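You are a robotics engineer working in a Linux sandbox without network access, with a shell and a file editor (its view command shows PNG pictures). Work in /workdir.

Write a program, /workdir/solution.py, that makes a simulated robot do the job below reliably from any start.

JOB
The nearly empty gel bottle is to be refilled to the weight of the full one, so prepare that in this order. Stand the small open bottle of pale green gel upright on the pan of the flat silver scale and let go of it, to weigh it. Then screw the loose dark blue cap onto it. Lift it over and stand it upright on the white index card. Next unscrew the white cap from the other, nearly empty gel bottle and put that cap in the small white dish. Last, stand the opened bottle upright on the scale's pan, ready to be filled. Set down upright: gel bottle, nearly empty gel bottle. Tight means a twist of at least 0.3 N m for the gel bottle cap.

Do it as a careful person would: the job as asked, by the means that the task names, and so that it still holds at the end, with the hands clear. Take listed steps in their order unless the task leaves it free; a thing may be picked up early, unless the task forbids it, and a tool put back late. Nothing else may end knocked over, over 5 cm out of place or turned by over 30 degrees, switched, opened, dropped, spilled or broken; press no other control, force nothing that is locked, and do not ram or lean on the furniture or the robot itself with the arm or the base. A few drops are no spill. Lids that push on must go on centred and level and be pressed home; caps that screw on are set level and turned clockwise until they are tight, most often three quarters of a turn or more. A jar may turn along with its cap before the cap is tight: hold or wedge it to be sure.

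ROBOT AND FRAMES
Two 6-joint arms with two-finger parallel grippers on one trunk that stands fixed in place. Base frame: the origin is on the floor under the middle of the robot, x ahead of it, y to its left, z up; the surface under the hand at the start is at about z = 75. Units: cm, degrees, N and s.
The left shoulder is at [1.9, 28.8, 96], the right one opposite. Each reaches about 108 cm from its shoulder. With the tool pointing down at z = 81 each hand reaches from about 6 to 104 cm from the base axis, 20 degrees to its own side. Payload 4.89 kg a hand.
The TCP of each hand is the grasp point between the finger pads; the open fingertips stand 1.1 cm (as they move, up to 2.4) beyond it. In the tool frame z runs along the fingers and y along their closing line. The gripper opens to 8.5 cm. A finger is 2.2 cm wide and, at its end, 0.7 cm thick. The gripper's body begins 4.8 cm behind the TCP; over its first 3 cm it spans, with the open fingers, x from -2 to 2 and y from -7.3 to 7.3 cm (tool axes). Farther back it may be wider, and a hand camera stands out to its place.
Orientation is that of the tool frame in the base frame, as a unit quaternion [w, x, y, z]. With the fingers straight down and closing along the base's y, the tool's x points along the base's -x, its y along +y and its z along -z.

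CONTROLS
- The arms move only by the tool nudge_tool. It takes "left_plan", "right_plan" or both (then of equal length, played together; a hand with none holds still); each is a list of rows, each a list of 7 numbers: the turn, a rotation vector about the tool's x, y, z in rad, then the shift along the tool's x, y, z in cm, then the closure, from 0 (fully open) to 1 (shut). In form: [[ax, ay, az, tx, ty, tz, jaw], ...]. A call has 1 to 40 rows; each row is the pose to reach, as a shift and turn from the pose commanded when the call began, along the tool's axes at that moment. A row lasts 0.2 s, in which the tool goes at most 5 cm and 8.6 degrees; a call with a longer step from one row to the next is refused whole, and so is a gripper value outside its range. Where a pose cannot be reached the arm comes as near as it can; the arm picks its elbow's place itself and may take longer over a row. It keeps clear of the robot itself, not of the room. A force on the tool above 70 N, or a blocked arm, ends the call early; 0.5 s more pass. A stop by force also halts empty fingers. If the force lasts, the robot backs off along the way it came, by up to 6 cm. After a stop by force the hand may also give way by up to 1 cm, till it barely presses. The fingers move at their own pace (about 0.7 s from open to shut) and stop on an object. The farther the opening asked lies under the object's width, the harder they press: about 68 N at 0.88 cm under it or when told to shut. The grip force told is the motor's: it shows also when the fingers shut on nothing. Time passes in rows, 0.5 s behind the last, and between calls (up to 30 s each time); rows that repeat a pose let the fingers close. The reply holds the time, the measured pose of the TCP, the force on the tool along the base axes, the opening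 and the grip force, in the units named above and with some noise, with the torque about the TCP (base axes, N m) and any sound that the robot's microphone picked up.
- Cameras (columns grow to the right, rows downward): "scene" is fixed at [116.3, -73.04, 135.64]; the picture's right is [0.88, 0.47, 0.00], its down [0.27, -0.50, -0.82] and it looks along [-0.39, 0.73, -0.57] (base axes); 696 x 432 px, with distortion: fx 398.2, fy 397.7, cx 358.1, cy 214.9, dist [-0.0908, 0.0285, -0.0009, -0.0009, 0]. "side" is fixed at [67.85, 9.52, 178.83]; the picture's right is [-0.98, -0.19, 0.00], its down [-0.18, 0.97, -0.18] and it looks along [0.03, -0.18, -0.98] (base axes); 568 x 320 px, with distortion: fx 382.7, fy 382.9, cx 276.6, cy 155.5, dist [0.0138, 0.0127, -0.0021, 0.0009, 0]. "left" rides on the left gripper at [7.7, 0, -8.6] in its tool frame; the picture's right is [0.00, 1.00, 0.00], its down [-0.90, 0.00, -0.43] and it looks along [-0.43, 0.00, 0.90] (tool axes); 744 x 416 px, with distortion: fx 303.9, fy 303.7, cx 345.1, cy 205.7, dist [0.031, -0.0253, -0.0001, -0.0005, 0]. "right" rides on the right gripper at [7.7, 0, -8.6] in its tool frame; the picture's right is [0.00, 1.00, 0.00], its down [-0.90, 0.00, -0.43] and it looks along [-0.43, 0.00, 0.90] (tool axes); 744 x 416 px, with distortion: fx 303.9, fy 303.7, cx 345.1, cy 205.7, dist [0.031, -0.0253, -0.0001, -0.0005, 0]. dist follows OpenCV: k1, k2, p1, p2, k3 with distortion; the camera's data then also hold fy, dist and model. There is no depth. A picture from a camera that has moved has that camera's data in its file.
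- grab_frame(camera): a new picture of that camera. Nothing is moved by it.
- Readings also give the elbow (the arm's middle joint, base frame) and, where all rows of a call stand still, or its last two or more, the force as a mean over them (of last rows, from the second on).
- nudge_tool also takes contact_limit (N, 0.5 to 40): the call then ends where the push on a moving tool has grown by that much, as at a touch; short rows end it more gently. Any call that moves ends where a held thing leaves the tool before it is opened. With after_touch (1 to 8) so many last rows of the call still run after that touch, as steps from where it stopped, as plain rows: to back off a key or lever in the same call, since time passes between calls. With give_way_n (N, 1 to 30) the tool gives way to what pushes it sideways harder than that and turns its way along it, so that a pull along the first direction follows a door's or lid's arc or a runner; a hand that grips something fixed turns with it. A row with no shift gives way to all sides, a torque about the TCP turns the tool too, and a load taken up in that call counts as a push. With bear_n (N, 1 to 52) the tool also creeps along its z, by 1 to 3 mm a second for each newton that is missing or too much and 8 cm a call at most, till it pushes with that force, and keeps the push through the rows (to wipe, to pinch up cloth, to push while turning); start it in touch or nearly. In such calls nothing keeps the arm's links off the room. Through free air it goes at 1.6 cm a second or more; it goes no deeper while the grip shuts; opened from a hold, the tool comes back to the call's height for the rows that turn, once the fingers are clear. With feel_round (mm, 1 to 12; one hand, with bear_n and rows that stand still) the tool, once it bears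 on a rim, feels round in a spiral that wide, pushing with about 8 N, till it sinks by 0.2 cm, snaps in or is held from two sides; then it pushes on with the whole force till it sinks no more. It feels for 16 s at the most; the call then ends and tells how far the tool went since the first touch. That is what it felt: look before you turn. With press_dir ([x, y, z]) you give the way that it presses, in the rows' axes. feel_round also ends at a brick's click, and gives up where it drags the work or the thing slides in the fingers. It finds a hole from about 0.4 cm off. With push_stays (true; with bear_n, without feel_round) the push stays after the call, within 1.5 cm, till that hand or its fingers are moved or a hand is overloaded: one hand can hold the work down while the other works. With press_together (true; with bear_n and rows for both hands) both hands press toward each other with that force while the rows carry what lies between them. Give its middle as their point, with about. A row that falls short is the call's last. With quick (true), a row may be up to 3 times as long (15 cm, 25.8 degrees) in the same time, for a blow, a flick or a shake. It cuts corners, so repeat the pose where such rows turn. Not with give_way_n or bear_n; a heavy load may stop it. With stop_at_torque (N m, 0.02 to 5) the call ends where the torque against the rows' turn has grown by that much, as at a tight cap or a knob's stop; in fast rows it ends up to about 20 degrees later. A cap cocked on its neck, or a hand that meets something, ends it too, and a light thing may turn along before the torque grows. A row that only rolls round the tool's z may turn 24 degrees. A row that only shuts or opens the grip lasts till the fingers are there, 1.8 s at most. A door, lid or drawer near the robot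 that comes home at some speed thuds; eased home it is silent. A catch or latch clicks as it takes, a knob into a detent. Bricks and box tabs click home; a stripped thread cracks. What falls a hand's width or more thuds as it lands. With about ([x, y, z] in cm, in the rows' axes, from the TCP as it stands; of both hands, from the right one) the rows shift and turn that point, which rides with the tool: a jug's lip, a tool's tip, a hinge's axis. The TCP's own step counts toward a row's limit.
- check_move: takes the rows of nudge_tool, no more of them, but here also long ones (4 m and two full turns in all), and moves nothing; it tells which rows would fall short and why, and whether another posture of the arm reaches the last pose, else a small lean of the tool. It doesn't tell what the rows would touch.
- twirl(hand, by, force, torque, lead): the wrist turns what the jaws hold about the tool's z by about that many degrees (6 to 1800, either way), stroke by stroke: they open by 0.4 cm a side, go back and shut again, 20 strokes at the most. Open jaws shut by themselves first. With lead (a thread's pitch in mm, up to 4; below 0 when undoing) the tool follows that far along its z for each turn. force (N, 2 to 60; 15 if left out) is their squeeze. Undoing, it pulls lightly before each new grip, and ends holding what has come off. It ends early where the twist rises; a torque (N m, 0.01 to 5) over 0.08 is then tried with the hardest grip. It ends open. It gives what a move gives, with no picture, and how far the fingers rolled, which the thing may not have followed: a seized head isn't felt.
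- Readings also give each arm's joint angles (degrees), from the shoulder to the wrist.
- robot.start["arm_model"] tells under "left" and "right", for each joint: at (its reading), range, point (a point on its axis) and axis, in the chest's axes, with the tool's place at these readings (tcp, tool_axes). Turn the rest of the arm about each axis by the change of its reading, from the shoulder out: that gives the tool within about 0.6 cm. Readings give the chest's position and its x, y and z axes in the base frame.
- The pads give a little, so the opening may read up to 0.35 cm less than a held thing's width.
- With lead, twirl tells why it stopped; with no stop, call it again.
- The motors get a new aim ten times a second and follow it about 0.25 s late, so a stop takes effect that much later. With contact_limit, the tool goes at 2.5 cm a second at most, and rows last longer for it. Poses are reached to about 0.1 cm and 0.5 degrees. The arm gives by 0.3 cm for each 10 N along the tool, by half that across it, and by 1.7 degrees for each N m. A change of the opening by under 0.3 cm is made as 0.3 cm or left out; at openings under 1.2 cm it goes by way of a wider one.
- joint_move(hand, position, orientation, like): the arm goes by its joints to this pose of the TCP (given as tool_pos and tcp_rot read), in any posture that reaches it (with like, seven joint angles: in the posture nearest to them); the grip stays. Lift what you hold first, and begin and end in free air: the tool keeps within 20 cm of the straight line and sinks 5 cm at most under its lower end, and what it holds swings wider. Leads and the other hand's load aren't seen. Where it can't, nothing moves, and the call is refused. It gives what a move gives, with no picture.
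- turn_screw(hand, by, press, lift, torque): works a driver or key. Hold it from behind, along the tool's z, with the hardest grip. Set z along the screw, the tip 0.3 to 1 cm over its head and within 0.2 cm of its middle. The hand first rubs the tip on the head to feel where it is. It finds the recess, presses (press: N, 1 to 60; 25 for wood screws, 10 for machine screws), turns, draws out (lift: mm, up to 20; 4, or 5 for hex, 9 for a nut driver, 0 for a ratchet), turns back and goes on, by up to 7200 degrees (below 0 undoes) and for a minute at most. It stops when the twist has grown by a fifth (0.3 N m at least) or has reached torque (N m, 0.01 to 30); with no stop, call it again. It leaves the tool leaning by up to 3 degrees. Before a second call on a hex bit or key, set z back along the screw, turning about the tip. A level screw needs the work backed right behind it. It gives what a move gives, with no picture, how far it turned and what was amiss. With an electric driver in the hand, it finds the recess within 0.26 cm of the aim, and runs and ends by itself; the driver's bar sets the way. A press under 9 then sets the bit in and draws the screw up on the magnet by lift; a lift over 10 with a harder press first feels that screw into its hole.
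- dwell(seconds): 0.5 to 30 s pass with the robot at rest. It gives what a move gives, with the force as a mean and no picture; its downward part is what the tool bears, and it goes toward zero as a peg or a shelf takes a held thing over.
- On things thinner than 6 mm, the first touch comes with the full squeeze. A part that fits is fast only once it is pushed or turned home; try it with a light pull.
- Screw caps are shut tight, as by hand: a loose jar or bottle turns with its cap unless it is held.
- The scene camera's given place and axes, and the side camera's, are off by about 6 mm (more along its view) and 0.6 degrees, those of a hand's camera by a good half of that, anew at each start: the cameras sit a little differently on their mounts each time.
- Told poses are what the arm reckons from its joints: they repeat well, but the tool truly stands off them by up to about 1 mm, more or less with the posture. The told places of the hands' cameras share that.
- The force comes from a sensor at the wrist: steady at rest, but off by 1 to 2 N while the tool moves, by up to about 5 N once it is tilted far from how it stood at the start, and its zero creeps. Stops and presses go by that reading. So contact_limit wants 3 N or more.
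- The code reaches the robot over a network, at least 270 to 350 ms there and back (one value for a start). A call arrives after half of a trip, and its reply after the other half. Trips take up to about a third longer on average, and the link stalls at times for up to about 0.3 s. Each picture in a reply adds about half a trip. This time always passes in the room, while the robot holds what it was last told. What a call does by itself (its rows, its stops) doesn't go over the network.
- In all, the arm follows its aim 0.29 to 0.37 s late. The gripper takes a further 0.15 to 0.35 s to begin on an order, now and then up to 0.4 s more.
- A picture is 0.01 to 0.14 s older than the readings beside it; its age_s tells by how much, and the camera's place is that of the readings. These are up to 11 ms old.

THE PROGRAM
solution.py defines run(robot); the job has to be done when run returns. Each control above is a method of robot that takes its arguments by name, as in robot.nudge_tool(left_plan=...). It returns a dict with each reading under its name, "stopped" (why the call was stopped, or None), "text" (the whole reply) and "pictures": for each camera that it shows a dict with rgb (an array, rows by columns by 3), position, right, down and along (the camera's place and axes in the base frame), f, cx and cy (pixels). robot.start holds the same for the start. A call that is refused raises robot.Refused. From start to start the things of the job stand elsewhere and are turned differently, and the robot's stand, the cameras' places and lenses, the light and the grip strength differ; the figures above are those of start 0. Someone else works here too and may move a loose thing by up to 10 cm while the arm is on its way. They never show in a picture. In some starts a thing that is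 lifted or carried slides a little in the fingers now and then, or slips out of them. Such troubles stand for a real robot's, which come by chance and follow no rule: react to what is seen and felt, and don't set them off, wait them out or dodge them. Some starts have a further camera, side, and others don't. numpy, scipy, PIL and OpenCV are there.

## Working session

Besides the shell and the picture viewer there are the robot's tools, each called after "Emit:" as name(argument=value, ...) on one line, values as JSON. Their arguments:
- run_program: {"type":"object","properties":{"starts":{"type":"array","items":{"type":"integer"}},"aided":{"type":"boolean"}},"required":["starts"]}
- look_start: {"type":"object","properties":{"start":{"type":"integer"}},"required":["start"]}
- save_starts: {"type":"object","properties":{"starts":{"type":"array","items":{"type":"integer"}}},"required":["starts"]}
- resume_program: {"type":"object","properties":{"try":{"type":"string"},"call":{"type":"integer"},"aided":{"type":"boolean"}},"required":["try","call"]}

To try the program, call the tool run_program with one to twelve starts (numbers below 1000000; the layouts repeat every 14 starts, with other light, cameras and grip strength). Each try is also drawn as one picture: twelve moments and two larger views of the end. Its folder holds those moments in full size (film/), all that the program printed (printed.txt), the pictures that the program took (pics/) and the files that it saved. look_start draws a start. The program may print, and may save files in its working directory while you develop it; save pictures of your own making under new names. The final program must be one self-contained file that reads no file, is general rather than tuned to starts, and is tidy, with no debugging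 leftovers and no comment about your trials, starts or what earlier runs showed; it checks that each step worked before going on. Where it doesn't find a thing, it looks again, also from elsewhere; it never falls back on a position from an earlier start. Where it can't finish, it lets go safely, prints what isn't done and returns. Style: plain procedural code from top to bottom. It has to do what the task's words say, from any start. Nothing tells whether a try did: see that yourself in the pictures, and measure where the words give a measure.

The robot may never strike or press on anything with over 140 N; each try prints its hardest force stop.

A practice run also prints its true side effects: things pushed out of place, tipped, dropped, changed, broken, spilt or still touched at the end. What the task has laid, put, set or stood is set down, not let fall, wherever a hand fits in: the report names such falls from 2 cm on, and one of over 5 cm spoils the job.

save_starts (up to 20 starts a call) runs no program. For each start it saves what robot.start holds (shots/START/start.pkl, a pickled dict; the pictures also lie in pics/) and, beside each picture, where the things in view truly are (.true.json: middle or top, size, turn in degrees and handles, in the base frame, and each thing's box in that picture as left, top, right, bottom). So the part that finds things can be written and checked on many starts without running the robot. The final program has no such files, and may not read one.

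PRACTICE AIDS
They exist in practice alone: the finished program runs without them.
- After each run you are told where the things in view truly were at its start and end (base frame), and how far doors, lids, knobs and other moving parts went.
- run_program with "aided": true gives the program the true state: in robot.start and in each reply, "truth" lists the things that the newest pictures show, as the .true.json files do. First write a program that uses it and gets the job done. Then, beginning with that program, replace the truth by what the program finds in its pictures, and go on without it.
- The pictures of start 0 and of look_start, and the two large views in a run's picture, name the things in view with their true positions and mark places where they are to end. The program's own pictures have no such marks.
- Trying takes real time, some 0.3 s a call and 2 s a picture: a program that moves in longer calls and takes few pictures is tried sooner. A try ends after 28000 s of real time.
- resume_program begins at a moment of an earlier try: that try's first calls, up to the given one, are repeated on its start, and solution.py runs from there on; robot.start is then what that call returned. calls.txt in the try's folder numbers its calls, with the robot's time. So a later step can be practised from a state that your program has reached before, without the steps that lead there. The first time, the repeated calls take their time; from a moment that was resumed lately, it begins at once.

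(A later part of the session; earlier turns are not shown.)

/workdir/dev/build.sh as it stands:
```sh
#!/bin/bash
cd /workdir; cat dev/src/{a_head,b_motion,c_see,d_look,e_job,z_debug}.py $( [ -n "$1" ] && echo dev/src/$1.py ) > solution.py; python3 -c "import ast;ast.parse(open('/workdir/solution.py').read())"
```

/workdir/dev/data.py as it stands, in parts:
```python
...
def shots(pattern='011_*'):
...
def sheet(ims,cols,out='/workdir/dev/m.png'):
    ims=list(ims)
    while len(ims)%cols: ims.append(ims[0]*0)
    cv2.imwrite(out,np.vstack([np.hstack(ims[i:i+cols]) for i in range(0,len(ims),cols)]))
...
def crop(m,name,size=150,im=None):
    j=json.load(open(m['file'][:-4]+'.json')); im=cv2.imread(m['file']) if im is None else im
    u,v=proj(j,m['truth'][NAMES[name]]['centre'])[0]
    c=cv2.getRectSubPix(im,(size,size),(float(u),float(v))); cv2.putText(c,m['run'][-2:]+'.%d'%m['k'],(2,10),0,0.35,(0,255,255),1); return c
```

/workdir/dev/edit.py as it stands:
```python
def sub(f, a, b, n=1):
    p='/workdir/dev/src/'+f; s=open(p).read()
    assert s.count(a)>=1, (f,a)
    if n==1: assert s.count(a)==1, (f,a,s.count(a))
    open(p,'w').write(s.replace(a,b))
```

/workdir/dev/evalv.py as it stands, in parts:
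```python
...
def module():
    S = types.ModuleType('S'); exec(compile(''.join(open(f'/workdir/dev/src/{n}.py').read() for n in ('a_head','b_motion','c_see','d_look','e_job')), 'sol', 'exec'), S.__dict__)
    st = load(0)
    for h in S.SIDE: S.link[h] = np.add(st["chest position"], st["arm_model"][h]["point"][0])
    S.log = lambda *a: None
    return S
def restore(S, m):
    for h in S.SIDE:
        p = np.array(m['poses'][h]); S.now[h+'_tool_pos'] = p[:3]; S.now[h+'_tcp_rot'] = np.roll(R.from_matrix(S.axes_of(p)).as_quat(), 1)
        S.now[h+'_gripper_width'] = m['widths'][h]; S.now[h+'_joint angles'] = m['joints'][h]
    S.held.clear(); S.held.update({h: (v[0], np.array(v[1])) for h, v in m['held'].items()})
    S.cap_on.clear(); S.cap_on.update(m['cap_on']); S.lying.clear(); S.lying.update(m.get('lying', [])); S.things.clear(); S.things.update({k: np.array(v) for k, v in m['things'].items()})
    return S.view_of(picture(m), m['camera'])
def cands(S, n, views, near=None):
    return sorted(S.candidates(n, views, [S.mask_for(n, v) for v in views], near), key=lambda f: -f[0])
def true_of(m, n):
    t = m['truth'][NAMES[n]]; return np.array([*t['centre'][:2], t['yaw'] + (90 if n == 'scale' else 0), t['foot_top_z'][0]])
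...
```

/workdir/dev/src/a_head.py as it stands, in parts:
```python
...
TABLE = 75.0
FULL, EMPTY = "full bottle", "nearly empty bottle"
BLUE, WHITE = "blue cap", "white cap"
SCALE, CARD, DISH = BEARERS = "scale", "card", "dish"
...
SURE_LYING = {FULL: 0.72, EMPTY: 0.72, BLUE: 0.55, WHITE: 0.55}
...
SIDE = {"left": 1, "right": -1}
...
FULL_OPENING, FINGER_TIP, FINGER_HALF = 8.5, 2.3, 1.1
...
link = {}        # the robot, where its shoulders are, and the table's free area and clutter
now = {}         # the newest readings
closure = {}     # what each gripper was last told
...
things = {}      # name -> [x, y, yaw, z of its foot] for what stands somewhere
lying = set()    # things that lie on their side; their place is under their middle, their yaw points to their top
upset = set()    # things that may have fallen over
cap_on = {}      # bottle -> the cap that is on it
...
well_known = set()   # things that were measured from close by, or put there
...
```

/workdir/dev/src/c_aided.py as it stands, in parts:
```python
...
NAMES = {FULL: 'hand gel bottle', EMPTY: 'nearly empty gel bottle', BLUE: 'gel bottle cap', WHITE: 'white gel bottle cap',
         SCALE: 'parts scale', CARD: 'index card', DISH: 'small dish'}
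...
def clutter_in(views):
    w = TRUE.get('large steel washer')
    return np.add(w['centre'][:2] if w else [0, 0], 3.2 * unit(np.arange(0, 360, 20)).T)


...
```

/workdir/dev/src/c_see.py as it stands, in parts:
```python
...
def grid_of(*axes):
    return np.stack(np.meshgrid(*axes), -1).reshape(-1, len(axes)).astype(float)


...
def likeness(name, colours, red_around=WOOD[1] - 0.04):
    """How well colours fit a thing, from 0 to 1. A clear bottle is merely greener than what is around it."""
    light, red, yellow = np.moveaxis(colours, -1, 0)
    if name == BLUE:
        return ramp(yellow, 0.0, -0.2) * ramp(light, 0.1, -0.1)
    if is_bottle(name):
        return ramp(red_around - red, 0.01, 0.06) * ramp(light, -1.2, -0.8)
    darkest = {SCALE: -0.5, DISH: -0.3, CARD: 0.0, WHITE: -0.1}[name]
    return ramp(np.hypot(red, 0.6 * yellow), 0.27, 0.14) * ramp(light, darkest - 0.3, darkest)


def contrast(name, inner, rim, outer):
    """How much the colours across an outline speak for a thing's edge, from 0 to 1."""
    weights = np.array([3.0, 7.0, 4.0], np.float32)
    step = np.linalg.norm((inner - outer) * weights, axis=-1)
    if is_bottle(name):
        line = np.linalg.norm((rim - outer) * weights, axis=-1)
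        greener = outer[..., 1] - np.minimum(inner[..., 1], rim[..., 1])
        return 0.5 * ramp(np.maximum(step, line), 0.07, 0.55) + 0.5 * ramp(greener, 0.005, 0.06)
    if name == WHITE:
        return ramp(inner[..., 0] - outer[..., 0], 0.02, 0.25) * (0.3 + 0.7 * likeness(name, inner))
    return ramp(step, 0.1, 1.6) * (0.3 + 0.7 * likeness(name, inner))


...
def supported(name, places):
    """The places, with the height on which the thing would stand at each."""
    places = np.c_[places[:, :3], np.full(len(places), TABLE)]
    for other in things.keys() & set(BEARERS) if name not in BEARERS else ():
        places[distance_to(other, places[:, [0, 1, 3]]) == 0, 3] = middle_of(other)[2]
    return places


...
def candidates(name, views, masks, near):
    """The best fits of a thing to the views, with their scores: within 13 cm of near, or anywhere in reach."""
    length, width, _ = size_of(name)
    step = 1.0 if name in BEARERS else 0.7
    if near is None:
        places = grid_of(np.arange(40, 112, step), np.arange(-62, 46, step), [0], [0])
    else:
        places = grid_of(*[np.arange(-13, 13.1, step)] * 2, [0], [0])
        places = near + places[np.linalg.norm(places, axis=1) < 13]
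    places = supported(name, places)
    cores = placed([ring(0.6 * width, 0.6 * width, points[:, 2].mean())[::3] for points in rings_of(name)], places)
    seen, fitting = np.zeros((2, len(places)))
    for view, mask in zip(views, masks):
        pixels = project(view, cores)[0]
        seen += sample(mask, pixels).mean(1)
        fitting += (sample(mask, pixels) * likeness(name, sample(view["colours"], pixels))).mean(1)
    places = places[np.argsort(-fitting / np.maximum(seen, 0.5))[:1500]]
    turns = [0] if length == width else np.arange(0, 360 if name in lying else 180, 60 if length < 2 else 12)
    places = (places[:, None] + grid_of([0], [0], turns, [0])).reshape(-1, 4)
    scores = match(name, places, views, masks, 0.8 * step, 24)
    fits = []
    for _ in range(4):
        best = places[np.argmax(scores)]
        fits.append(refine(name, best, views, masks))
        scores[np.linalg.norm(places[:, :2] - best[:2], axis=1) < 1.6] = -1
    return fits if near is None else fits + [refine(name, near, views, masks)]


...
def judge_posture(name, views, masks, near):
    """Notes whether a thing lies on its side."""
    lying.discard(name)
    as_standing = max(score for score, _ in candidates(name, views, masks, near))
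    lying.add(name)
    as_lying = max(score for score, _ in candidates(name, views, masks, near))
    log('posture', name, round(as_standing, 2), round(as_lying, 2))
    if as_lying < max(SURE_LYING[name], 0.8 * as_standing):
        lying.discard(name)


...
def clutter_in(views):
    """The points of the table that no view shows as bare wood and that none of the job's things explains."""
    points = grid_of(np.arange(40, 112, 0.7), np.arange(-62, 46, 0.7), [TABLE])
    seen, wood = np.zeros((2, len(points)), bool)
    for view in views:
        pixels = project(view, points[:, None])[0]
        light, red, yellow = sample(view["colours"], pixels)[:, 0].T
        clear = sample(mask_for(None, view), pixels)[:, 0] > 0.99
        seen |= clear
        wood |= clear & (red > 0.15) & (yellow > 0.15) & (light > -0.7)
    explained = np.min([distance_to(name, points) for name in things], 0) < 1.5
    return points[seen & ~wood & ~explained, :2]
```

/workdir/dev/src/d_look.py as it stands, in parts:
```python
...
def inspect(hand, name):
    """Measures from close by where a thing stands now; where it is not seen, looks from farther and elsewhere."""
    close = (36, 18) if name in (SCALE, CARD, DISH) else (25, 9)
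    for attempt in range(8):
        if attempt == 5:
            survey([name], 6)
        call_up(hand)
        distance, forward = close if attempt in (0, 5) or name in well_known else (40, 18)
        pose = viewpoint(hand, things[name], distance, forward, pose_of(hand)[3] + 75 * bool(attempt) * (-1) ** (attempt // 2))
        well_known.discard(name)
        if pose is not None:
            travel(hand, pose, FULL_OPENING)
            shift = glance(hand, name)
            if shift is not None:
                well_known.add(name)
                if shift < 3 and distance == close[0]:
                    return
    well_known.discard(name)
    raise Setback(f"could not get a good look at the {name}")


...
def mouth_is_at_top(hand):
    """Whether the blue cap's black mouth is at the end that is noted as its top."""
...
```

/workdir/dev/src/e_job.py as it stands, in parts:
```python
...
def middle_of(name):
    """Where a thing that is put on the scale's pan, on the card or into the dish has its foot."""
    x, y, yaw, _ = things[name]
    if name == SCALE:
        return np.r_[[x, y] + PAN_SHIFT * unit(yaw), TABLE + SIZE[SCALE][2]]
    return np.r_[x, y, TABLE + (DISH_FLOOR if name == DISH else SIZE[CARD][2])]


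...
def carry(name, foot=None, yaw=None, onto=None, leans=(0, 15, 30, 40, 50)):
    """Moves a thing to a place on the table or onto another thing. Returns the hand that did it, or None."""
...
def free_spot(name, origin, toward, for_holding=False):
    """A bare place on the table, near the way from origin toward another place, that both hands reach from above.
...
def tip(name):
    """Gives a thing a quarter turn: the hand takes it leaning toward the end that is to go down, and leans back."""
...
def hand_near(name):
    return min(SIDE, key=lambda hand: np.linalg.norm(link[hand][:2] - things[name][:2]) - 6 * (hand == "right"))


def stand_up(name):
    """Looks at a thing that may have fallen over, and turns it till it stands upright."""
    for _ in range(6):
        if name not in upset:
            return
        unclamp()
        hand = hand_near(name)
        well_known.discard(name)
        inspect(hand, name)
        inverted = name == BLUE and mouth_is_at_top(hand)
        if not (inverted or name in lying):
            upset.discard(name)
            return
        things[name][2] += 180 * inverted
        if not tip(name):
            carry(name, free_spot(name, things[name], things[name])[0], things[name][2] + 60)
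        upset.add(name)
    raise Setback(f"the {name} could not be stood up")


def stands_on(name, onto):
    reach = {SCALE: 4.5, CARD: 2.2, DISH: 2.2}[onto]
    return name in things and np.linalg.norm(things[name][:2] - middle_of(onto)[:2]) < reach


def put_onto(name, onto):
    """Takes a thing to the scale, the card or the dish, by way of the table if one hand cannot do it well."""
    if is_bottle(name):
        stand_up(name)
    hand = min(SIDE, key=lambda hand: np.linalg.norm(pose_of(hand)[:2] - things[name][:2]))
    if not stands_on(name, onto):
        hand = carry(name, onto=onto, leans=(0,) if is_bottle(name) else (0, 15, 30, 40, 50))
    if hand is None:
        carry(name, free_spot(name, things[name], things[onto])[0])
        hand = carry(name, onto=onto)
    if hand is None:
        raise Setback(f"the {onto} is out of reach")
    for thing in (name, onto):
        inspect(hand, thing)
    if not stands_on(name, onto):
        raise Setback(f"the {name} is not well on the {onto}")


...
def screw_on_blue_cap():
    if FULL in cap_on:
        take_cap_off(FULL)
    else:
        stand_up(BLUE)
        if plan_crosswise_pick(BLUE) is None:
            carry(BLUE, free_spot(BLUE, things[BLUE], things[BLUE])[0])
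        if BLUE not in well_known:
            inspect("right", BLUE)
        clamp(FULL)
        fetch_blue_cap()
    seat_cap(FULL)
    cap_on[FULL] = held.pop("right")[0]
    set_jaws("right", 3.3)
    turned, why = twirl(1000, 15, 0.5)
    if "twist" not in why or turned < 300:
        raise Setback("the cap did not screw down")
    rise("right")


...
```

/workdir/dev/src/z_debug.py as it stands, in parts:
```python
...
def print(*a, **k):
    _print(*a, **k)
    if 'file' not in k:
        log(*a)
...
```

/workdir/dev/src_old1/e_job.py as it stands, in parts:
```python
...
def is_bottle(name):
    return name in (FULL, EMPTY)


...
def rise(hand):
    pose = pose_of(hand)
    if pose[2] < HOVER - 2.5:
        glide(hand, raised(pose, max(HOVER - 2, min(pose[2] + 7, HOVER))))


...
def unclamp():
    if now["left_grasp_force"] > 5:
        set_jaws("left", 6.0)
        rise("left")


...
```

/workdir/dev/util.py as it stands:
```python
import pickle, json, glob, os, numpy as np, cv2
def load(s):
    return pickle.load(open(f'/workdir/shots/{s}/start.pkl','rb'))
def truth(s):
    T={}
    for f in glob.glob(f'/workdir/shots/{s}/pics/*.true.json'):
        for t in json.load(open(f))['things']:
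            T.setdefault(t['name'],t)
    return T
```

View /workdir/dev/m.png

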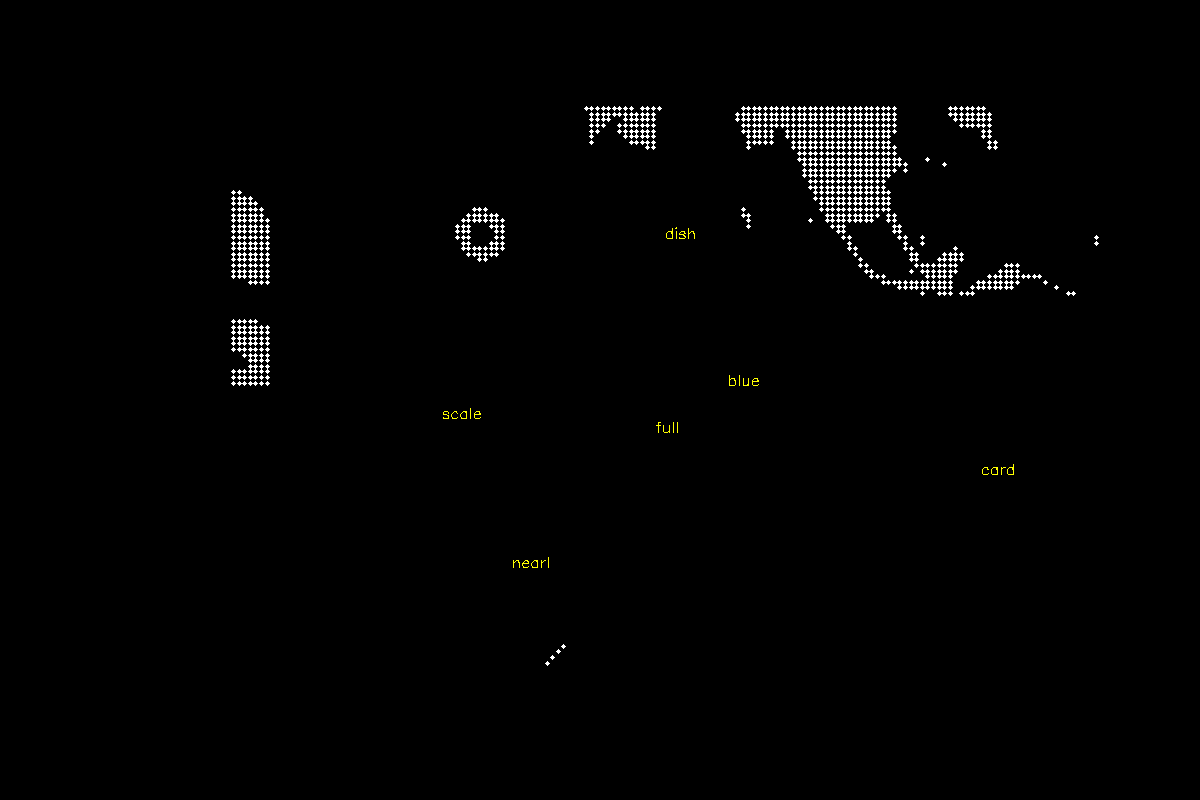

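```bash
cd /workdir && export OMP_NUM_THREADS=1 OPENBLAS_NUM_THREADS=1; cat dev/edit.py; cp -r dev/src dev/src_old3; cat > /tmp/ed.py <<'E'
import sys; sys.path.insert(0,'/workdir/dev')
from edit import sub
sub('c_see.py', '''    darkest = {SCALE: -0.5, DISH: -0.3, CARD: 0.0, WHITE: -0.1}[name]
''', '''    darkest = {SCALE: -0.5, DISH: -0.3, CARD: 0.0, WHITE: -0.1 if EMPTY in cap_on else -0.7}[name]
''')
sub('c_see.py', '''    """How well colours fit a thing, from 0 to 1. A clear bottle is merely greener than what is around it."""''',
'''    """How well colours fit a thing, from 0 to 1.

    A clear bottle is merely greener than what is around it, and a loose white cap may show its shaded inside.
    """''')
sub('c_see.py', '''    places = supported(name, places)
    cores''', '''    if name == WHITE:
        places = places[link["clutter"].query(places[:, :2])[0] > 2]
    places = supported(name, places)
    cores''')
sub('c_see.py', '''    points = grid_of(np.arange(40, 112, 0.7), np.arange(-62, 46, 0.7), [TABLE])''', '''    points = grid_of(np.arange(40, 118, 0.7), np.arange(-68, 58, 0.7), [TABLE])''')
sub('e_job.py', '''def stand_up(name):
    """Looks at a thing that may have fallen over, and turns it till it stands upright."""
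    for _ in range(6):
        if name not in upset:
            return
        unclamp()
        hand = hand_near(name)
        well_known.discard(name)
        inspect(hand, name)
        inverted = name == BLUE and mouth_is_at_top(hand)
        if not (inverted or name in lying):
            upset.discard(name)
            return
        things[name][2] += 180 * inverted
        if not tip(name):
            carry(name, free_spot(name, things[name], things[name])[0], things[name][2] + 60)
        upset.add(name)
''', '''def make_room(name, toward, yaw=None):
    """Moves a thing into the open; if a cap cannot be taken where it is, moves its bottle away instead."""
    if carry(name, free_spot(name, things[name], toward)[0], yaw) is None and not is_bottle(name):
        bottle = FULL if name == BLUE else EMPTY
        carry(bottle, free_spot(bottle, things[bottle], things[bottle])[0])


def stand_up(name):
    """Looks at a thing that may have fallen over, and turns it till it stands upright. The white cap may lie any way."""
    for _ in range(6):
        if name not in upset:
            return
        unclamp()
        hand = hand_near(name)
        well_known.discard(name)
        inspect(hand, name)
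        inverted = name == BLUE and mouth_is_at_top(hand)
        if name == WHITE or not (inverted or name in lying):
            upset.discard(name)
            return
        things[name][2] += 180 * inverted
        if not tip(name):
            make_room(name, things[name], things[name][2] + 60)
        upset.add(name)
''')
sub('e_job.py', '''    if is_bottle(name):
        stand_up(name)
    hand = min(''', '''    stand_up(name)
    hand = min(''')
sub('e_job.py', '''        carry(name, free_spot(name, things[name], things[onto])[0])
        hand = carry(name, onto=onto)''', '''        make_room(name, things[onto])
        hand = carry(name, onto=onto)''')
sub('e_job.py', '''            carry(BLUE, free_spot(BLUE, things[BLUE], things[BLUE])[0])
''', '''            make_room(BLUE, things[BLUE])
''')
E
python3 /tmp/ed.py; for s in 51 55 56; do grep -n -A6 "white cap slipped" runs/018_start$s/log.txt | cut -c1-200| head -12; done; sed -n 180,200p runs/018_start55/calls.txt | cut -c1-150;  sed -n 176,196p runs/018_start55/replies.txt | cut -c1-170
```

```text
def sub(f, a, b, n=1):
    p='/workdir/dev/src/'+f; s=open(p).read()
    assert s.count(a)>=1, (f,a)
    if n==1: assert s.count(a)==1, (f,a,s.count(a))
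    open(p,'w').write(s.replace(a,b))
43:[188  614] Setback: the white cap slipped out of the fingers.
44-[193  628] Setback: the dish is out of reach.
45-[193  628] Setback: the dish is out of reach.
46-[193  628] Setback: the dish is out of reach.
47-[193  628] Setback: the dish is out of reach.
48-[193  628] Setback: the dish is out of reach.
49-[193  628] Setback: the dish is out of reach.
47:[194  607] Setback: the white cap slipped out of the fingers.
48-[207  642] posture white cap 0.54 0.39
49-[207  642] NOTFOUND white cap pic 30 [0.18, 0.54, 0.05, 0.08, 0.0] [57.4, 6.5, 76.6]
50-[209  648] posture white cap 0.74 0.65
51-[209  648] MOVED white cap [ 60.48   9.91 154.12  75.  ] [ 56.88   6.41 581.62  75.  ]
52-[211  654] posture white cap 0.56 0.4
53-[211  654] NOTFOUND white cap pic 32 [0.56, 0.04, 0.03, 0.56, 0.38] [57.4, 6.5, 76.6]
59:[239  760] Setback: the white cap slipped out of the fingers.
60-[246  773] Setback: the white cap has fallen off.
61-[251  789] Setback: the dish is out of reach.
62-[251  789] Setback: the dish is out of reach.
63-[251  789] Setback: the dish is out of reach.
64-[251  789] Setback: the dish is out of reach.
65-[251  789] Setback: the dish is out of reach.
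180 526.3 s nudge_tool
181 526.6 s grab_frame
182 533.4 s nudge_tool
183 535.3 s nudge_tool
184 543.0 s nudge_tool
185 546.4 s nudge_tool
186 547.6 s nudge_tool
187 549.0 s nudge_tool
188 551.1 s nudge_tool
189 552.8 s nudge_tool
190 600.2 s twirl
191 601.6 s nudge_tool
192 603.3 s nudge_tool
193 605.5 s nudge_tool
194 607.4 s nudge_tool
195 609.2 s nudge_tool
196 610.7 s nudge_tool
197 615.1 s nudge_tool
198 619.4 s nudge_tool
199 621.4 s nudge_tool
200 623.5 s nudge_tool
176 nudge_tool 511.7 glide>follow>play>play right [55.86  3.94 89.53 60.   -0.36] w 6.48 g 0.0 F [-0.1, 1.0, -0.5] T [-0.16, 0.02, 0.02] 
177 nudge_tool 516.9 travel>follow>play>play right [ 50.1  -45.02 107.89   0.23  -0.11] w 8.52 g 0.2 F [-0.8, 0.4, -0.2] T [-0.07, -0.09, 0.01] 
178 nudge_tool 519.4 travel>follow>play>play left [ 55.05  28.11 101.87   0.34   0.34] w 8.52 g 0.1 F [-0.3, 1.1, -0.1] T [-0.18, -0.04, 0.02] 
179 joint_move 523.0 unscrew_white_cap>take_cap_off>clamp>flip_left_wrist left [ 55.02  28.02 101.97 149.97 -78.02] w 8.52 g 0.1 F [0.6, 0.6, -0.1] T [-0.14, 0.0, -0.01] 
180 nudge_tool 526.3 travel>follow>play>play left [ 55.23   4.33  89.6  149.94 -77.97] w 8.52 g 0.0 F [1.7, 1.1, -0.2] T [-0.15, 0.03, -0.14] 
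181 grab_frame 526.3 lower_onto>is_still_there>glance>take_view left [ 55.23   4.33  89.6  149.94 -77.97] w 8.52 g 0.0 F [1.7, 1.1, -0.2] T [-0.15, 0.03, -0.14] 
182 nudge_tool 533.4 lower_onto>creep>play>play left [ 55.26   4.32  79.69 149.99 -78.11] w 6.05 g 0.0 F [1.3, 1.3, 0.5] T [-0.11, 0.11, -0.15] 
183 nudge_tool 535.3 unscrew_white_cap>take_cap_off>clamp>set_jaws left [ 55.26   4.33  79.69 149.91 -78.09] w 2.52 g 73.4 F [1.4, 1.5, 0.3] T [-0.13, 0.06, -0.17] 
184 nudge_tool 543.0 travel>follow>play>play right [ 56.09   3.92  90.38 149.73  -0.36] w 4.25 g 0.1 F [-0.4, 0.6, -0.1] T [-0.12, -0.03, 0.04] 
185 nudge_tool 546.4 take_cap_off>creep>play>play right [ 55.93   3.9   85.53 150.2    0.14] w 4.25 g 0.2 F [-0.4, 0.9, 0.0] T [-0.17, -0.06, 0.04] 
186 nudge_tool 547.6 take_cap_off>settle>play>play right [ 56.02   3.96  85.55 150.2    0.14] w 4.25 g 0.1 F [-0.2, 1.0, 0.1] T [-0.17, 0.0, 0.03] 
187 nudge_tool 549.0 take_cap_off>settle>play>play right [ 55.87   3.97  85.46 149.73  -0.25] w 4.25 g 0.0 F [0.1, 0.7, -0.5] T [-0.11, 0.05, 0.03] 
188 nudge_tool 551.1 attempt>unscrew_white_cap>take_cap_off>set_jaws right [ 55.88   3.99  85.46 149.73  -0.25] w 2.33 g 26.5 F [0.3, 0.7, -0.3] T [-0.09, 0.06, 0.03] 
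189 nudge_tool 552.8 attempt>unscrew_white_cap>take_cap_off>set_jaws right [ 55.88   3.98  85.46 149.73  -0.25] w 3.31 g 0.1 F [0.0, 0.4, -0.5] T [-0.08, 0.03, 0.03] 
190 twirl 600.2 attempt>unscrew_white_cap>take_cap_off>twirl right [ 55.86   4.    86.6  178.85  -0.23] w 2.33 g 75.3 F [-0.6, 0.4, -0.4] T [-0.06, -0.08, 0.01] it has co
191 nudge_tool 601.6 unscrew_white_cap>take_cap_off>take_hold>set_jaws right [ 55.85   4.    86.59 178.85  -0.23] w 2.33 g 74.4 F [-0.4, 0.7, -0.4] T [-0.11, -0.04, 0.01]
192 nudge_tool 603.3 glide>follow>play>play right [ 55.9    3.99  90.03 178.85  -0.23] w 2.33 g 74.2 F [-0.3, 0.7, -0.4] T [-0.12, -0.06, 0.01] 
193 nudge_tool 605.5 deliver>travel>follow>play right [ 60.47   9.9   88.4  153.99  -0.17] w 3.36 g 0.0 F [-0.2, 0.5, -0.1] T [-0.1, -0.01, 0.02] 
194 nudge_tool 607.4 travel>follow>play>set_jaws right [ 60.46   9.89  88.39 154.12  -0.26] w 1.56 g 0.0 F [-0.5, 0.5, -0.1] T [-0.1, -0.05, 0.02] 
195 nudge_tool 609.2 attempt>attempt>back_off>set_jaws right [ 60.46   9.89  88.39 154.12  -0.26] w 5.16 g 0.1 F [-0.3, 0.3, -0.1] T [-0.07, -0.02, 0.02] 
196 nudge_tool 610.7 glide>follow>play>play right [ 60.46   9.84  89.55 154.12  -0.03] w 5.16 g 0.0 F [-0.6, 0.8, -0.5] T [-0.13, -0.07, 0.0] 
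```

```bash
cd /workdir && export OMP_NUM_THREADS=1 OPENBLAS_NUM_THREADS=1; cat > dev/mkresume.py <<'E'
"""python3 dev/mkresume.py run picture_index first_step 'python code for extra state'"""
import sys; sys.path.insert(0,'/workdir/dev')
A=sys.argv[1:]; sys.argv=sys.argv[:1]
from evalv import *
S=module(); ms=shots(A[0])
views=[restore(S,m) for m in ms[:3]]; restore(S,ms[3]); outline=[p[:2].tolist() for p in S.things.values()]
c=S.clutter_in(views); m=ms[int(A[1])]
open('/workdir/dev/src/x_resume.py','w').write(f'''
_attempt = attempt
SKIP = [{int(A[2])}]
def attempt(step, tries):
    if SKIP[0] == {int(A[2])}:
        link["clutter"] = cKDTree(np.array({np.round(c,1).tolist()}))
        link["outline"] = np.array({outline})
        things.update({{k: np.array(v) for k, v in {m['things']!r}.items()}})
        cap_on.clear(); cap_on.update({m['cap_on']!r})
        for h in SIDE:
            closure[h] = 1 - (1.6 if now[h + "_grasp_force"] > 15 else now[h + "_gripper_width"]) / FULL_OPENING
        {A[3]}
    if SKIP[0] > 0:
        SKIP[0] -= 1
        return True
    return _attempt(step, tries)
''')
E
python3 dev/mkresume.py 018_start55 29 5 'cap_on.pop(EMPTY); steadied.append(EMPTY); upset.add(WHITE); things[WHITE]=np.array([60.48,9.91,154.12,75.]); well_known.add(EMPTY)'; grep -v clutter dev/src/x_resume.py | cut -c1-400; dev/build.sh x_resume
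```

```text
_attempt = attempt
SKIP = [5]
def attempt(step, tries):
    if SKIP[0] == 5:
        link["outline"] = np.array([[72.7, 19.8], [65.69999999999999, -47.5], [95.2, -8.1], [54.10000000000006, 11.000000000000295], [70.90000000000013, -6.899999999999776], [76.80000000000015, -15.999999999999812]])
        things.update({k: np.array(v) for k, v in {'scale': [72.80000000000001, 20.0, 0.0, 75.0], 'card': [65.69999999999999, -47.4, 48.0, 75.0], 'dish': [95.2, -8.1, 0.0, 75.0], 'full bottle': [65.78042888067023, -47.32412002770006, 170.5, 75.15], 'nearly empty bottle': [55.94836437760091, 3.9546655459971367, 150.0, 75.0], 'white cap': [60.48434669255557, 9.914218892867304, 154.12330592429763, 75
        cap_on.clear(); cap_on.update({'full bottle': 'blue cap'})
        for h in SIDE:
            closure[h] = 1 - (1.6 if now[h + "_grasp_force"] > 15 else now[h + "_gripper_width"]) / FULL_OPENING
        cap_on.pop(EMPTY); steadied.append(EMPTY); upset.add(WHITE); things[WHITE]=np.array([60.48,9.91,154.12,75.]); well_known.add(EMPTY)
    if SKIP[0] > 0:
        SKIP[0] -= 1
        return True
    return _attempt(step, tries)
```

Emit:
resume_program(try="018_start55", call=196, aided=true)

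```text
start 55: the program crashed; ended at 611 s after 0 calls; force stops 0; side effects: old gel bottle is still touched; picture: runs/019_start55/film.png
truly, at the start (base frame, cm): hand gel bottle middle [71.0, -7.0, 79.4], turned 19.0 degrees; parts scale pan top [74.8, 20.0, 76.8], turned -90.0 degrees; index card middle [65.9, -47.6, 75.1], turned 48.0 degrees; nearly empty gel bottle middle [54.4, 11.1, 79.4], turned 136.0 degrees; white gel bottle cap middle [54.4, 11.1, 83.6], turned 136.0 degrees; small dish middle [95.7, -7.9, 76.3], turned 118.0 degrees; white press top middle [54.4, 11.1, 85.0], turned to 0.0 degrees (shut 0.0, open 20.0); parts scale tare button middle [64.4, 14.5, 76.9], slid to -0.0 (shut 0.0, open 0.2); blue press top middle [77.0, -16.0, 77.4], turned to 0.0 degrees (shut 0.0, open 20.0); parts scale middle [73.0, 20.0, 75.9], turned -90.0 degrees; gel bottle cap middle [77.0, -16.0, 76.0], turned -90.0 degrees; rechargeable battery middle [78.7, 42.9, 77.8], turned 95.0 degrees; video adapter middle [90.2, -43.6, 75.9], turned 0.0 degrees; rechargeable battery middle [82.3, 42.9, 77.8], turned -16.0 degrees; monitor lead plug middle [90.2, -49.1, 75.8], turned 0.0 degrees; rechargeable battery middle [78.7, 46.5, 77.8], turned 58.0 degrees
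truly, at the end (base frame, cm): hand gel bottle middle [65.7, -47.4, 79.7], turned -15.0 degrees; parts scale pan top [74.8, 20.0, 76.8], turned -90.0 degrees; index card middle [65.9, -47.6, 75.1], turned 48.0 degrees; nearly empty gel bottle middle [55.8, 4.0, 79.6], turned 147.0 degrees; white gel bottle cap middle [57.4, 6.5, 76.6], turned -68.0 degrees; small dish middle [95.7, -7.9, 76.3], turned 118.0 degrees; white press top middle [57.4, 6.5, 75.2], turned to 0.0 degrees (shut 0.0, open 20.0); parts scale tare button middle [64.4, 14.5, 76.9], slid to -0.0 (shut 0.0, open 0.2); parts scale middle [73.0, 20.0, 75.9], turned -90.0 degrees; large steel washer middle [95.8, 14.9, 75.2], turned -90.0 degrees; rechargeable battery middle [78.7, 42.9, 77.8], turned 95.0 degrees; rechargeable battery middle [82.3, 42.9, 77.8], turned -16.0 degrees; rechargeable battery middle [78.7, 46.5, 77.8], turned 58.0 degrees; battery rack middle [80.5, 46.5, 76.1], turned -90.0 degrees; rechargeable battery middle [82.3, 46.5, 77.8], turned -53.0 degrees
truly, parts that move: white press top turns from 0 (shut) to 20 (open) degrees: 0 at the start, 0 to 0 on the way, 0 at the end; parts scale tare button slides from 0 (shut) to 2 (open) mm: -0 at the start, -0 to -0 on the way, -0 at the end; blue press top turns from 0 (shut) to 20 (open) degrees: 0 at the start, 0 to 0 on the way, 0 at the end; test button slides from 0 (shut) to 2 (open) mm: -0 at the start, -0 to -0 on the way, -0 at the end; front thumb screw turns from 0 (shut) to 720 (open) degrees: 0 at the start, 0 to 0 on the way, 0 at the end; back thumb screw turns from 0 (shut) to 720 (open) degrees: 0 at the start, 0 to 0 on the way, 0 at the end; motor switch slides from 0 (shut) to 12 (open) mm: 0 at the start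, 0 to 0 on the way, 0 at the end; motor test rig lid turns from 0 (shut) to 125 (open) degrees: -0 at the start, -0 to -0 on the way, -0 at the end
Traceback (most recent call last):
  File "solution.py", line 1319, in run
    _run(robot)
    ~~~~^^^^^^^
  File "solution.py", line 1242, in run
    while steps and attempt(steps[0][1], 8):
                    ~~~~~~~^^^^^^^^^^^^^^^^
  File "solution.py", line 1333, in attempt
    cap_on.pop(EMPTY); steadied.append(EMPTY); upset.add(WHITE); things[WHITE]=np.array([60.48,9.91,154.12,75.]); well_known.add(EMPTY)
    ~~~~~~~~~~^^^^^^^
KeyError: 'nearly empty bottle'
```

```bash
cd /workdir && export OMP_NUM_THREADS=1 OPENBLAS_NUM_THREADS=1; python3 dev/mkresume.py 018_start55 29 5 'steadied.append(EMPTY); upset.add(WHITE); well_known.add(EMPTY)'; dev/build.sh x_resume
```

```text
(no output)
```

Emit:
resume_program(try="018_start55", call=196, aided=true)

```text
start 55: the program ran to its end; ended at 743 s after 47 calls; force stops 0; side effects: none; picture: runs/020_start55/film.png
truly, at the start (base frame, cm): hand gel bottle middle [71.0, -7.0, 79.4], turned 19.0 degrees; parts scale pan top [74.8, 20.0, 76.8], turned -90.0 degrees; index card middle [65.9, -47.6, 75.1], turned 48.0 degrees; nearly empty gel bottle middle [54.4, 11.1, 79.4], turned 136.0 degrees; white gel bottle cap middle [54.4, 11.1, 83.6], turned 136.0 degrees; small dish middle [95.7, -7.9, 76.3], turned 118.0 degrees; white press top middle [54.4, 11.1, 85.0], turned to 0.0 degrees (shut 0.0, open 20.0); parts scale tare button middle [64.4, 14.5, 76.9], slid to -0.0 (shut 0.0, open 0.2); blue press top middle [77.0, -16.0, 77.4], turned to 0.0 degrees (shut 0.0, open 20.0); parts scale middle [73.0, 20.0, 75.9], turned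 -90.0 degrees; gel bottle cap middle [77.0, -16.0, 76.0], turned -90.0 degrees; rechargeable battery middle [78.7, 42.9, 77.8], turned 95.0 degrees; video adapter middle [90.2, -43.6, 75.9], turned 0.0 degrees; rechargeable battery middle [82.3, 42.9, 77.8], turned -16.0 degrees; monitor lead plug middle [90.2, -49.1, 75.8], turned 0.0 degrees; rechargeable battery middle [78.7, 46.5, 77.8], turned 58.0 degrees
truly, at the end (base frame, cm): hand gel bottle middle [65.7, -47.4, 79.7], turned -15.0 degrees; parts scale pan top [74.8, 20.0, 76.8], turned -90.0 degrees; index card middle [65.9, -47.6, 75.1], turned 48.0 degrees; nearly empty gel bottle middle [74.5, 20.0, 81.2], turned 172.0 degrees; white gel bottle cap middle [95.2, -7.9, 77.0], turned 59.0 degrees; small dish middle [95.7, -7.9, 76.3], turned 118.0 degrees; blue press top middle [65.7, -47.4, 85.2], turned to 0.0 degrees (shut 0.0, open 20.0); gel bottle cap middle [65.7, -47.4, 83.8], turned -103.0 degrees; rechargeable battery middle [78.7, 42.9, 77.8], turned 95.0 degrees; rechargeable battery middle [78.7, 46.5, 77.8], turned 58.0 degrees; rechargeable battery middle [78.7, 50.1, 77.8], turned 21.0 degrees; parts scale tare button middle [64.4, 14.5, 76.9], slid to -0.0 (shut 0.0, open 0.2); rechargeable battery middle [82.3, 42.9, 77.8], turned -16.0 degrees; battery rack middle [80.5, 46.5, 76.1], turned -90.0 degrees; rechargeable battery middle [82.3, 46.5, 77.8], turned -53.0 degrees; rechargeable battery middle [82.3, 50.1, 77.8], turned -90.0 degrees
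truly, parts that move: white press top turns from 0 (shut) to 20 (open) degrees: 0 at the start, 0 to 0 on the way, 0 at the end; parts scale tare button slides from 0 (shut) to 2 (open) mm: -0 at the start, -0 to -0 on the way, -0 at the end; blue press top turns from 0 (shut) to 20 (open) degrees: 0 at the start, 0 to 0 on the way, 0 at the end; test button slides from 0 (shut) to 2 (open) mm: -0 at the start, -0 to -0 on the way, -0 at the end
The job is done.
```

```bash
cd /workdir && export OMP_NUM_THREADS=1 OPENBLAS_NUM_THREADS=1; cut -c1-200 runs/020_start55/log.txt; cat > dev/w2.py <<'E'
import sys; sys.path.insert(0,'/workdir/dev')
A=sys.argv[1:]; sys.argv=sys.argv[:1]
from evalv import *
from scipy.spatial import cKDTree
np.set_printoptions(precision=2,suppress=True,linewidth=200)
S=module(); S.link['clutter']=cKDTree([[0,0]]); ims=[]
for m in shots(A[0]):
  for n,_,near,_ in m.get('asked',[]):
    if n!=S.WHITE or near is None: continue
    view=restore(S,m)
    t=true_of(m,S.WHITE)
    fits=cands(S,S.WHITE,[view],np.array(near))
    right=max([s for s,p in fits if np.linalg.norm(p[:2]-t[:2])<1]+[0]); wrong=max([s for s,p in fits if np.linalg.norm(p[:2]-t[:2])>=1.5]+[0])
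    print(m['run'][-2:],m['k'],m['truth'][NAMES[n]].get('tilt'),t[3],'%.2f %.2f'%(right,wrong),end=' | ')
    ims.append(cv2.resize(crop(m,'white cap',100),(200,200),interpolation=cv2.INTER_CUBIC))
sheet(ims[:32],min(8,len(ims)))
E
python3 dev/w2.py '020_*'
```

```text
[  0  611] DONE find the things
[  0  611] DONE weigh the full bottle
[  0  611] DONE screw the blue cap onto it
[  0  611] DONE stand it on the card
[  0  611] DONE unscrew the white cap
[  8  633] posture white cap 1.0 0.73
[  8  633] MOVED white cap [ 60.48   9.91 154.12  75.  ] [ 57.28   6.51 154.12  75.  ]
[ 10  640] posture white cap 1.0 0.89
[ 13  651] carry white cap dish right [ 57.54   6.74  78.11 604.12  15.  ] [ 95.05  -7.87  78.51 731.62  15.  ]
[ 20  677] load white cap off [-0.16 -0.01  0.57] tilt 180
[ 21  682] set down white cap [95.41 -7.8  75.42] surface 75.4
[ 27  692] DONE put the white cap in the dish
[ 30  701] carry nearly empty bottle scale left [ 55.95   3.95  79.9  330.     0.  ] [ 74.6  20.   81.7 352.5   0. ]
[ 39  724] load nearly empty bottle off [-0.12  0.19 -0.01] tilt 0
[ 40  729] set down nearly empty bottle [74.57 19.9  76.82] surface 76.8
[ 46  738] DONE stand the opened bottle on the scale
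[ 47  743] The job is done.
55 0 180 75.6 1.00 0.07 | 55 1 180 75.6 1.00 0.44 | 55 3 180 75.6 0.96 0.41 | 55 5 180 76.0 0.71 0.45 | 
```

View /workdir/dev/m.png

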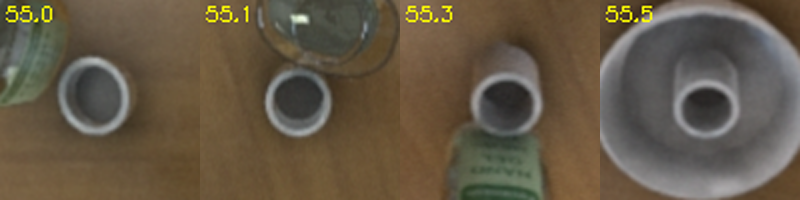

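```bash
cd /workdir && export OMP_NUM_THREADS=1 OPENBLAS_NUM_THREADS=1; cat > dev/w3.py <<'E'
import sys; sys.path.insert(0,'/workdir/dev')
A=sys.argv[1:]; sys.argv=sys.argv[:1]
from evalv import *
from scipy.spatial import cKDTree
S=module(); S.link['clutter']=cKDTree([[0,0]]); rows=[]
for pat in A:
 for m in shots(pat):
  asked=[a for a in m.get('asked',[]) if a[0]==S.WHITE and a[2] is not None]
  if 'subject' in m and m['subject'][0]==S.WHITE: asked=[1]
  if not asked or 'white gel bottle cap' not in m['fresh']: continue
  t=true_of(m,S.WHITE)
  if np.linalg.norm(np.array(m['poses'][m['camera']][:2])-t[:2])>15 or t[3]<70: continue
  view=restore(S,m); S.cap_on.pop(S.EMPTY,None); out=[]
  for lies in (0,1):
    (S.lying.add if lies else S.lying.discard)(S.WHITE)
    fits=cands(S,S.WHITE,[view],t+[1,2,0,0])
    out+=[max([s for s,p in fits if np.linalg.norm(p[:2]-t[:2])<1.5]+[0]), max([s for s,p in fits if np.linalg.norm(p[:2]-t[:2])>=1.5]+[0])]
  rows.append((m['truth'][NAMES[S.WHITE]].get('tilt'),round(t[3],1),m['run'][-2:]+'.%d'%m['k'],*np.round(out,2).tolist()))
for r in sorted(rows): print(*r)
E
python3 dev/w3.py '016_*' '017_*' '018_*' '020_*'
```

```text
0 75.0 39.24 1.0 0.49 0.72 0.42
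0 75.0 41.24 0.97 0.22 0.91 0.44
0 75.0 42.24 0.91 0.44 1.0 0.11
0 75.0 43.24 0.99 0.49 0.92 0.28
0 75.0 44.24 0.99 0.48 0.78 0.38
0 75.0 46.24 1.0 0.52 0.92 0.34
0 75.0 47.25 1.0 0.24 0.75 0.27
0 75.0 49.27 1.0 0.08 0.73 0.06
0 75.0 50.24 1.0 0.37 0.7 0.37
0 75.0 52.30 1.0 0.45 0.77 0.22
0 75.0 52.31 1.0 0.49 0.59 0.28
0 75.0 52.32 0.99 0.04 0.84 0.0
0 75.0 53.30 1.0 0.47 0.63 0.42
0 75.4 39.26 1.0 0.4 0.62 0.61
0 75.4 40.24 0.99 0.21 0.69 0.21
0 75.4 41.26 1.0 0.5 0.75 0.71
0 75.4 42.26 1.0 0.36 0.6 0.71
0 75.4 43.26 0.99 0.47 0.73 0.31
0 75.4 44.26 0.97 0.27 0.64 0.52
0 75.4 45.24 1.0 0.36 0.6 0.27
0 75.4 46.26 0.99 0.63 0.69 0.62
0 75.4 47.27 1.0 0.34 0.58 0.64
0 75.4 48.27 1.0 0.26 0.64 0.29
0 75.4 49.29 1.0 0.59 0.68 0.57
0 75.4 50.26 0.99 0.48 0.67 0.66
0 75.4 52.34 0.98 0.31 0.71 0.27
0 75.4 53.32 1.0 0.47 0.67 0.66
90 74.6 54.40 0.75 0.18 1.0 0.21
90 74.6 54.41 0.77 0.27 1.0 0.22
90 74.6 54.42 0.89 0.19 0.83 0.13
90 74.9 54.44 0.82 0.44 0.99 0.33
180 75.6 55.0 0.99 0.07 0.74 0.07
180 75.6 55.1 1.0 0.46 0.81 0.39
180 75.6 55.3 0.96 0.41 0.96 0.41
180 75.6 55.30 0.99 0.08 0.64 0.05
180 75.6 55.31 0.91 0.15 0.88 0.16
180 75.6 55.32 0.96 0.05 0.64 0.05
180 75.6 55.33 0.87 0.17 0.76 0.16
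180 75.6 55.34 0.87 0.02 0.81 0.02
180 76.0 55.5 0.59 0.4 0.72 0.46
```

```bash
cd /workdir && export OMP_NUM_THREADS=1 OPENBLAS_NUM_THREADS=1; cat > /tmp/ed.py <<'E'
import sys; sys.path.insert(0,'/workdir/dev')
from edit import sub
sub('c_see.py', '''max(SURE_LYING[name], 0.8 * as_standing)''', '''max(SURE_LYING[name], as_standing * (1.0 if name == WHITE else 0.8))''')
sub('d_look.py', '''            if shift is not None:
                well_known.add(name)
                if shift < 3 and distance == close[0]:
                    return
''', '''            if shift is not None:
                well_known.add(name)
                if shift < 3 and distance == close[0]:
                    return
            elif name not in BEARERS:
                upset.add(name)
''')
sub('e_job.py', '''    well_known.add(name)
    upset.discard(name)
    rise(hand)''', '''    well_known.add(name)
    if name not in lying:
        upset.discard(name)
    rise(hand)''')
sub('e_job.py', '''    reach = {SCALE: 4.5, CARD: 2.2, DISH: 2.2}[onto]
    return name in things and np.linalg.norm(things[name][:2] - middle_of(onto)[:2]) < reach
''', '''    if name not in things or is_bottle(name) and name in lying:
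        return False
    return np.linalg.norm(things[name][:2] - middle_of(onto)[:2]) < (4.5 if onto == SCALE else 2.2)
''')
E
python3 /tmp/ed.py; cat dev/src/c_aided.py; time python3 dev/mock.py all 0 2 2>&1 | tail -20 | cut -c1-200
```

```text
# ---------------------------------------------------------------- aided stand-in for vision
import json
TRUE = {}
NAMES = {FULL: 'hand gel bottle', EMPTY: 'nearly empty gel bottle', BLUE: 'gel bottle cap', WHITE: 'white gel bottle cap',
         SCALE: 'parts scale', CARD: 'index card', DISH: 'small dish'}
RNG = np.random.default_rng()
BIAS = {h: RNG.normal(0, 0.2, 3) for h in SIDE}


def locate(name, views, near=None, radius=14.0):
    for view in views[::-1]:
        t = view['truth'].get(NAMES[name])
        if t is not None:
            if abs(t.get('tilt', 0)) > 25:
                log('TILTED', name, t)
                return None
            xy = np.add(t['centre'][:2], (view['axes'] @ BIAS[view['hand']])[:2]) + RNG.normal(0, 0.07, 2)
            yaw = t['yaw'] + (90 if name == SCALE else 0) + RNG.normal(0, 6 if name in (FULL, EMPTY) else 1)
            return np.array([*xy, yaw, t['foot_top_z'][0]])


def clutter_in(views):
    w = TRUE.get('large steel washer')
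    return np.add(w['centre'][:2] if w else [0, 0], 3.2 * unit(np.arange(0, 360, 20)).T)


def view_of(picture, hand):
    return dict(hand=hand, axes=measured(hand)[1], truth={t['name']: t for t in now.get('truth', [])})


8 8 t=535 calls=172 pics=32 high=14 carries=6 [0.5 0.5 0.3] [] []
9 9 t=510 calls=167 pics=32 high=21 carries=6 [0.3 0.2 0.3] [] []
10 10 t=538 calls=174 pics=32 high=19 carries=6 [0.1 0.1 0.3] [] []
11 11 t=503 calls=167 pics=32 high=17 carries=6 [0.2 0.2 0.1] [] []
12 12 t=481 calls=158 pics=30 high=11 carries=5 [0.4 0.2 0.3] [] []
13 13 t=535 calls=174 pics=32 high=13 carries=6 [0.3 0.2 0.8] [] []
0 100 t=529 calls=170 pics=32 high=15 carries=6 [0.2 0.3 0.3] ['(moved card)'] []
1 101 t=535 calls=175 pics=33 high=20 carries=6 [0.1 0.1 0.5] ['(moved nearly empty bottle)'] []
2 102 t=533 calls=174 pics=33 high=14 carries=6 [0.2 0.2 0.5] ['(moved blue cap)'] []
3 103 t=512 calls=169 pics=33 high=14 carries=5 [0.4 0.4 0.5] ['(moved blue cap)'] ['Setback: the blue cap is not where it was.']
4 104 t=523 calls=171 pics=33 high=17 carries=6 [0.  0.1 0. ] ['(moved card)'] []
5 105 t=531 calls=175 pics=33 high=19 carries=6 [0.1 0.3 0.3] ['(moved nearly empty bottle)'] []
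7 107 t=587 calls=192 pics=35 high=20 carries=8 [0.3 0.5 0.2] ['(moved full bottle)'] []
6 106 t=646 calls=212 pics=39 high=15 carries=7 [0.1 0.3 0.2] ['(moved blue cap)'] ['Setback: the fingers missed the blue cap.']
8 108 t=543 calls=174 pics=33 high=18 carries=6 [0.3 0.5 0.6] ['(moved full bottle)'] []
9 109 t=618 calls=208 pics=39 high=20 carries=8 [0.2 0.2 0.3] ['(moved blue cap)'] ['Setback: there is no room round the blue cap.']
10 110 t=542 calls=176 pics=33 high=17 carries=6 [0.3 0.2 0.1] ['(moved blue cap)'] []
11 111 t=509 calls=173 pics=35 high=14 carries=6 [0.2 0.2 0.1] ['(moved blue cap)'] ['Setback: the blue cap is not where it was.']
12 112 t=492 calls=161 pics=31 high=13 carries=5 [0.2 0.2 0.4] ['(moved full bottle)'] []
13 113 t=559 calls=186 pics=36 high=13 carries=7 [0.5 0.6 0.4] ['(moved nearly empty bottle)', 'hit left nearly empty bottle'] ['Setback: the fingers did not close on the nearly empty bottle.']
real	1m59.487s
user	3m43.704s
sys	0m1.954s
```

```bash
cd /workdir && dev/build.sh x_fault
```

```text
(no output)
```

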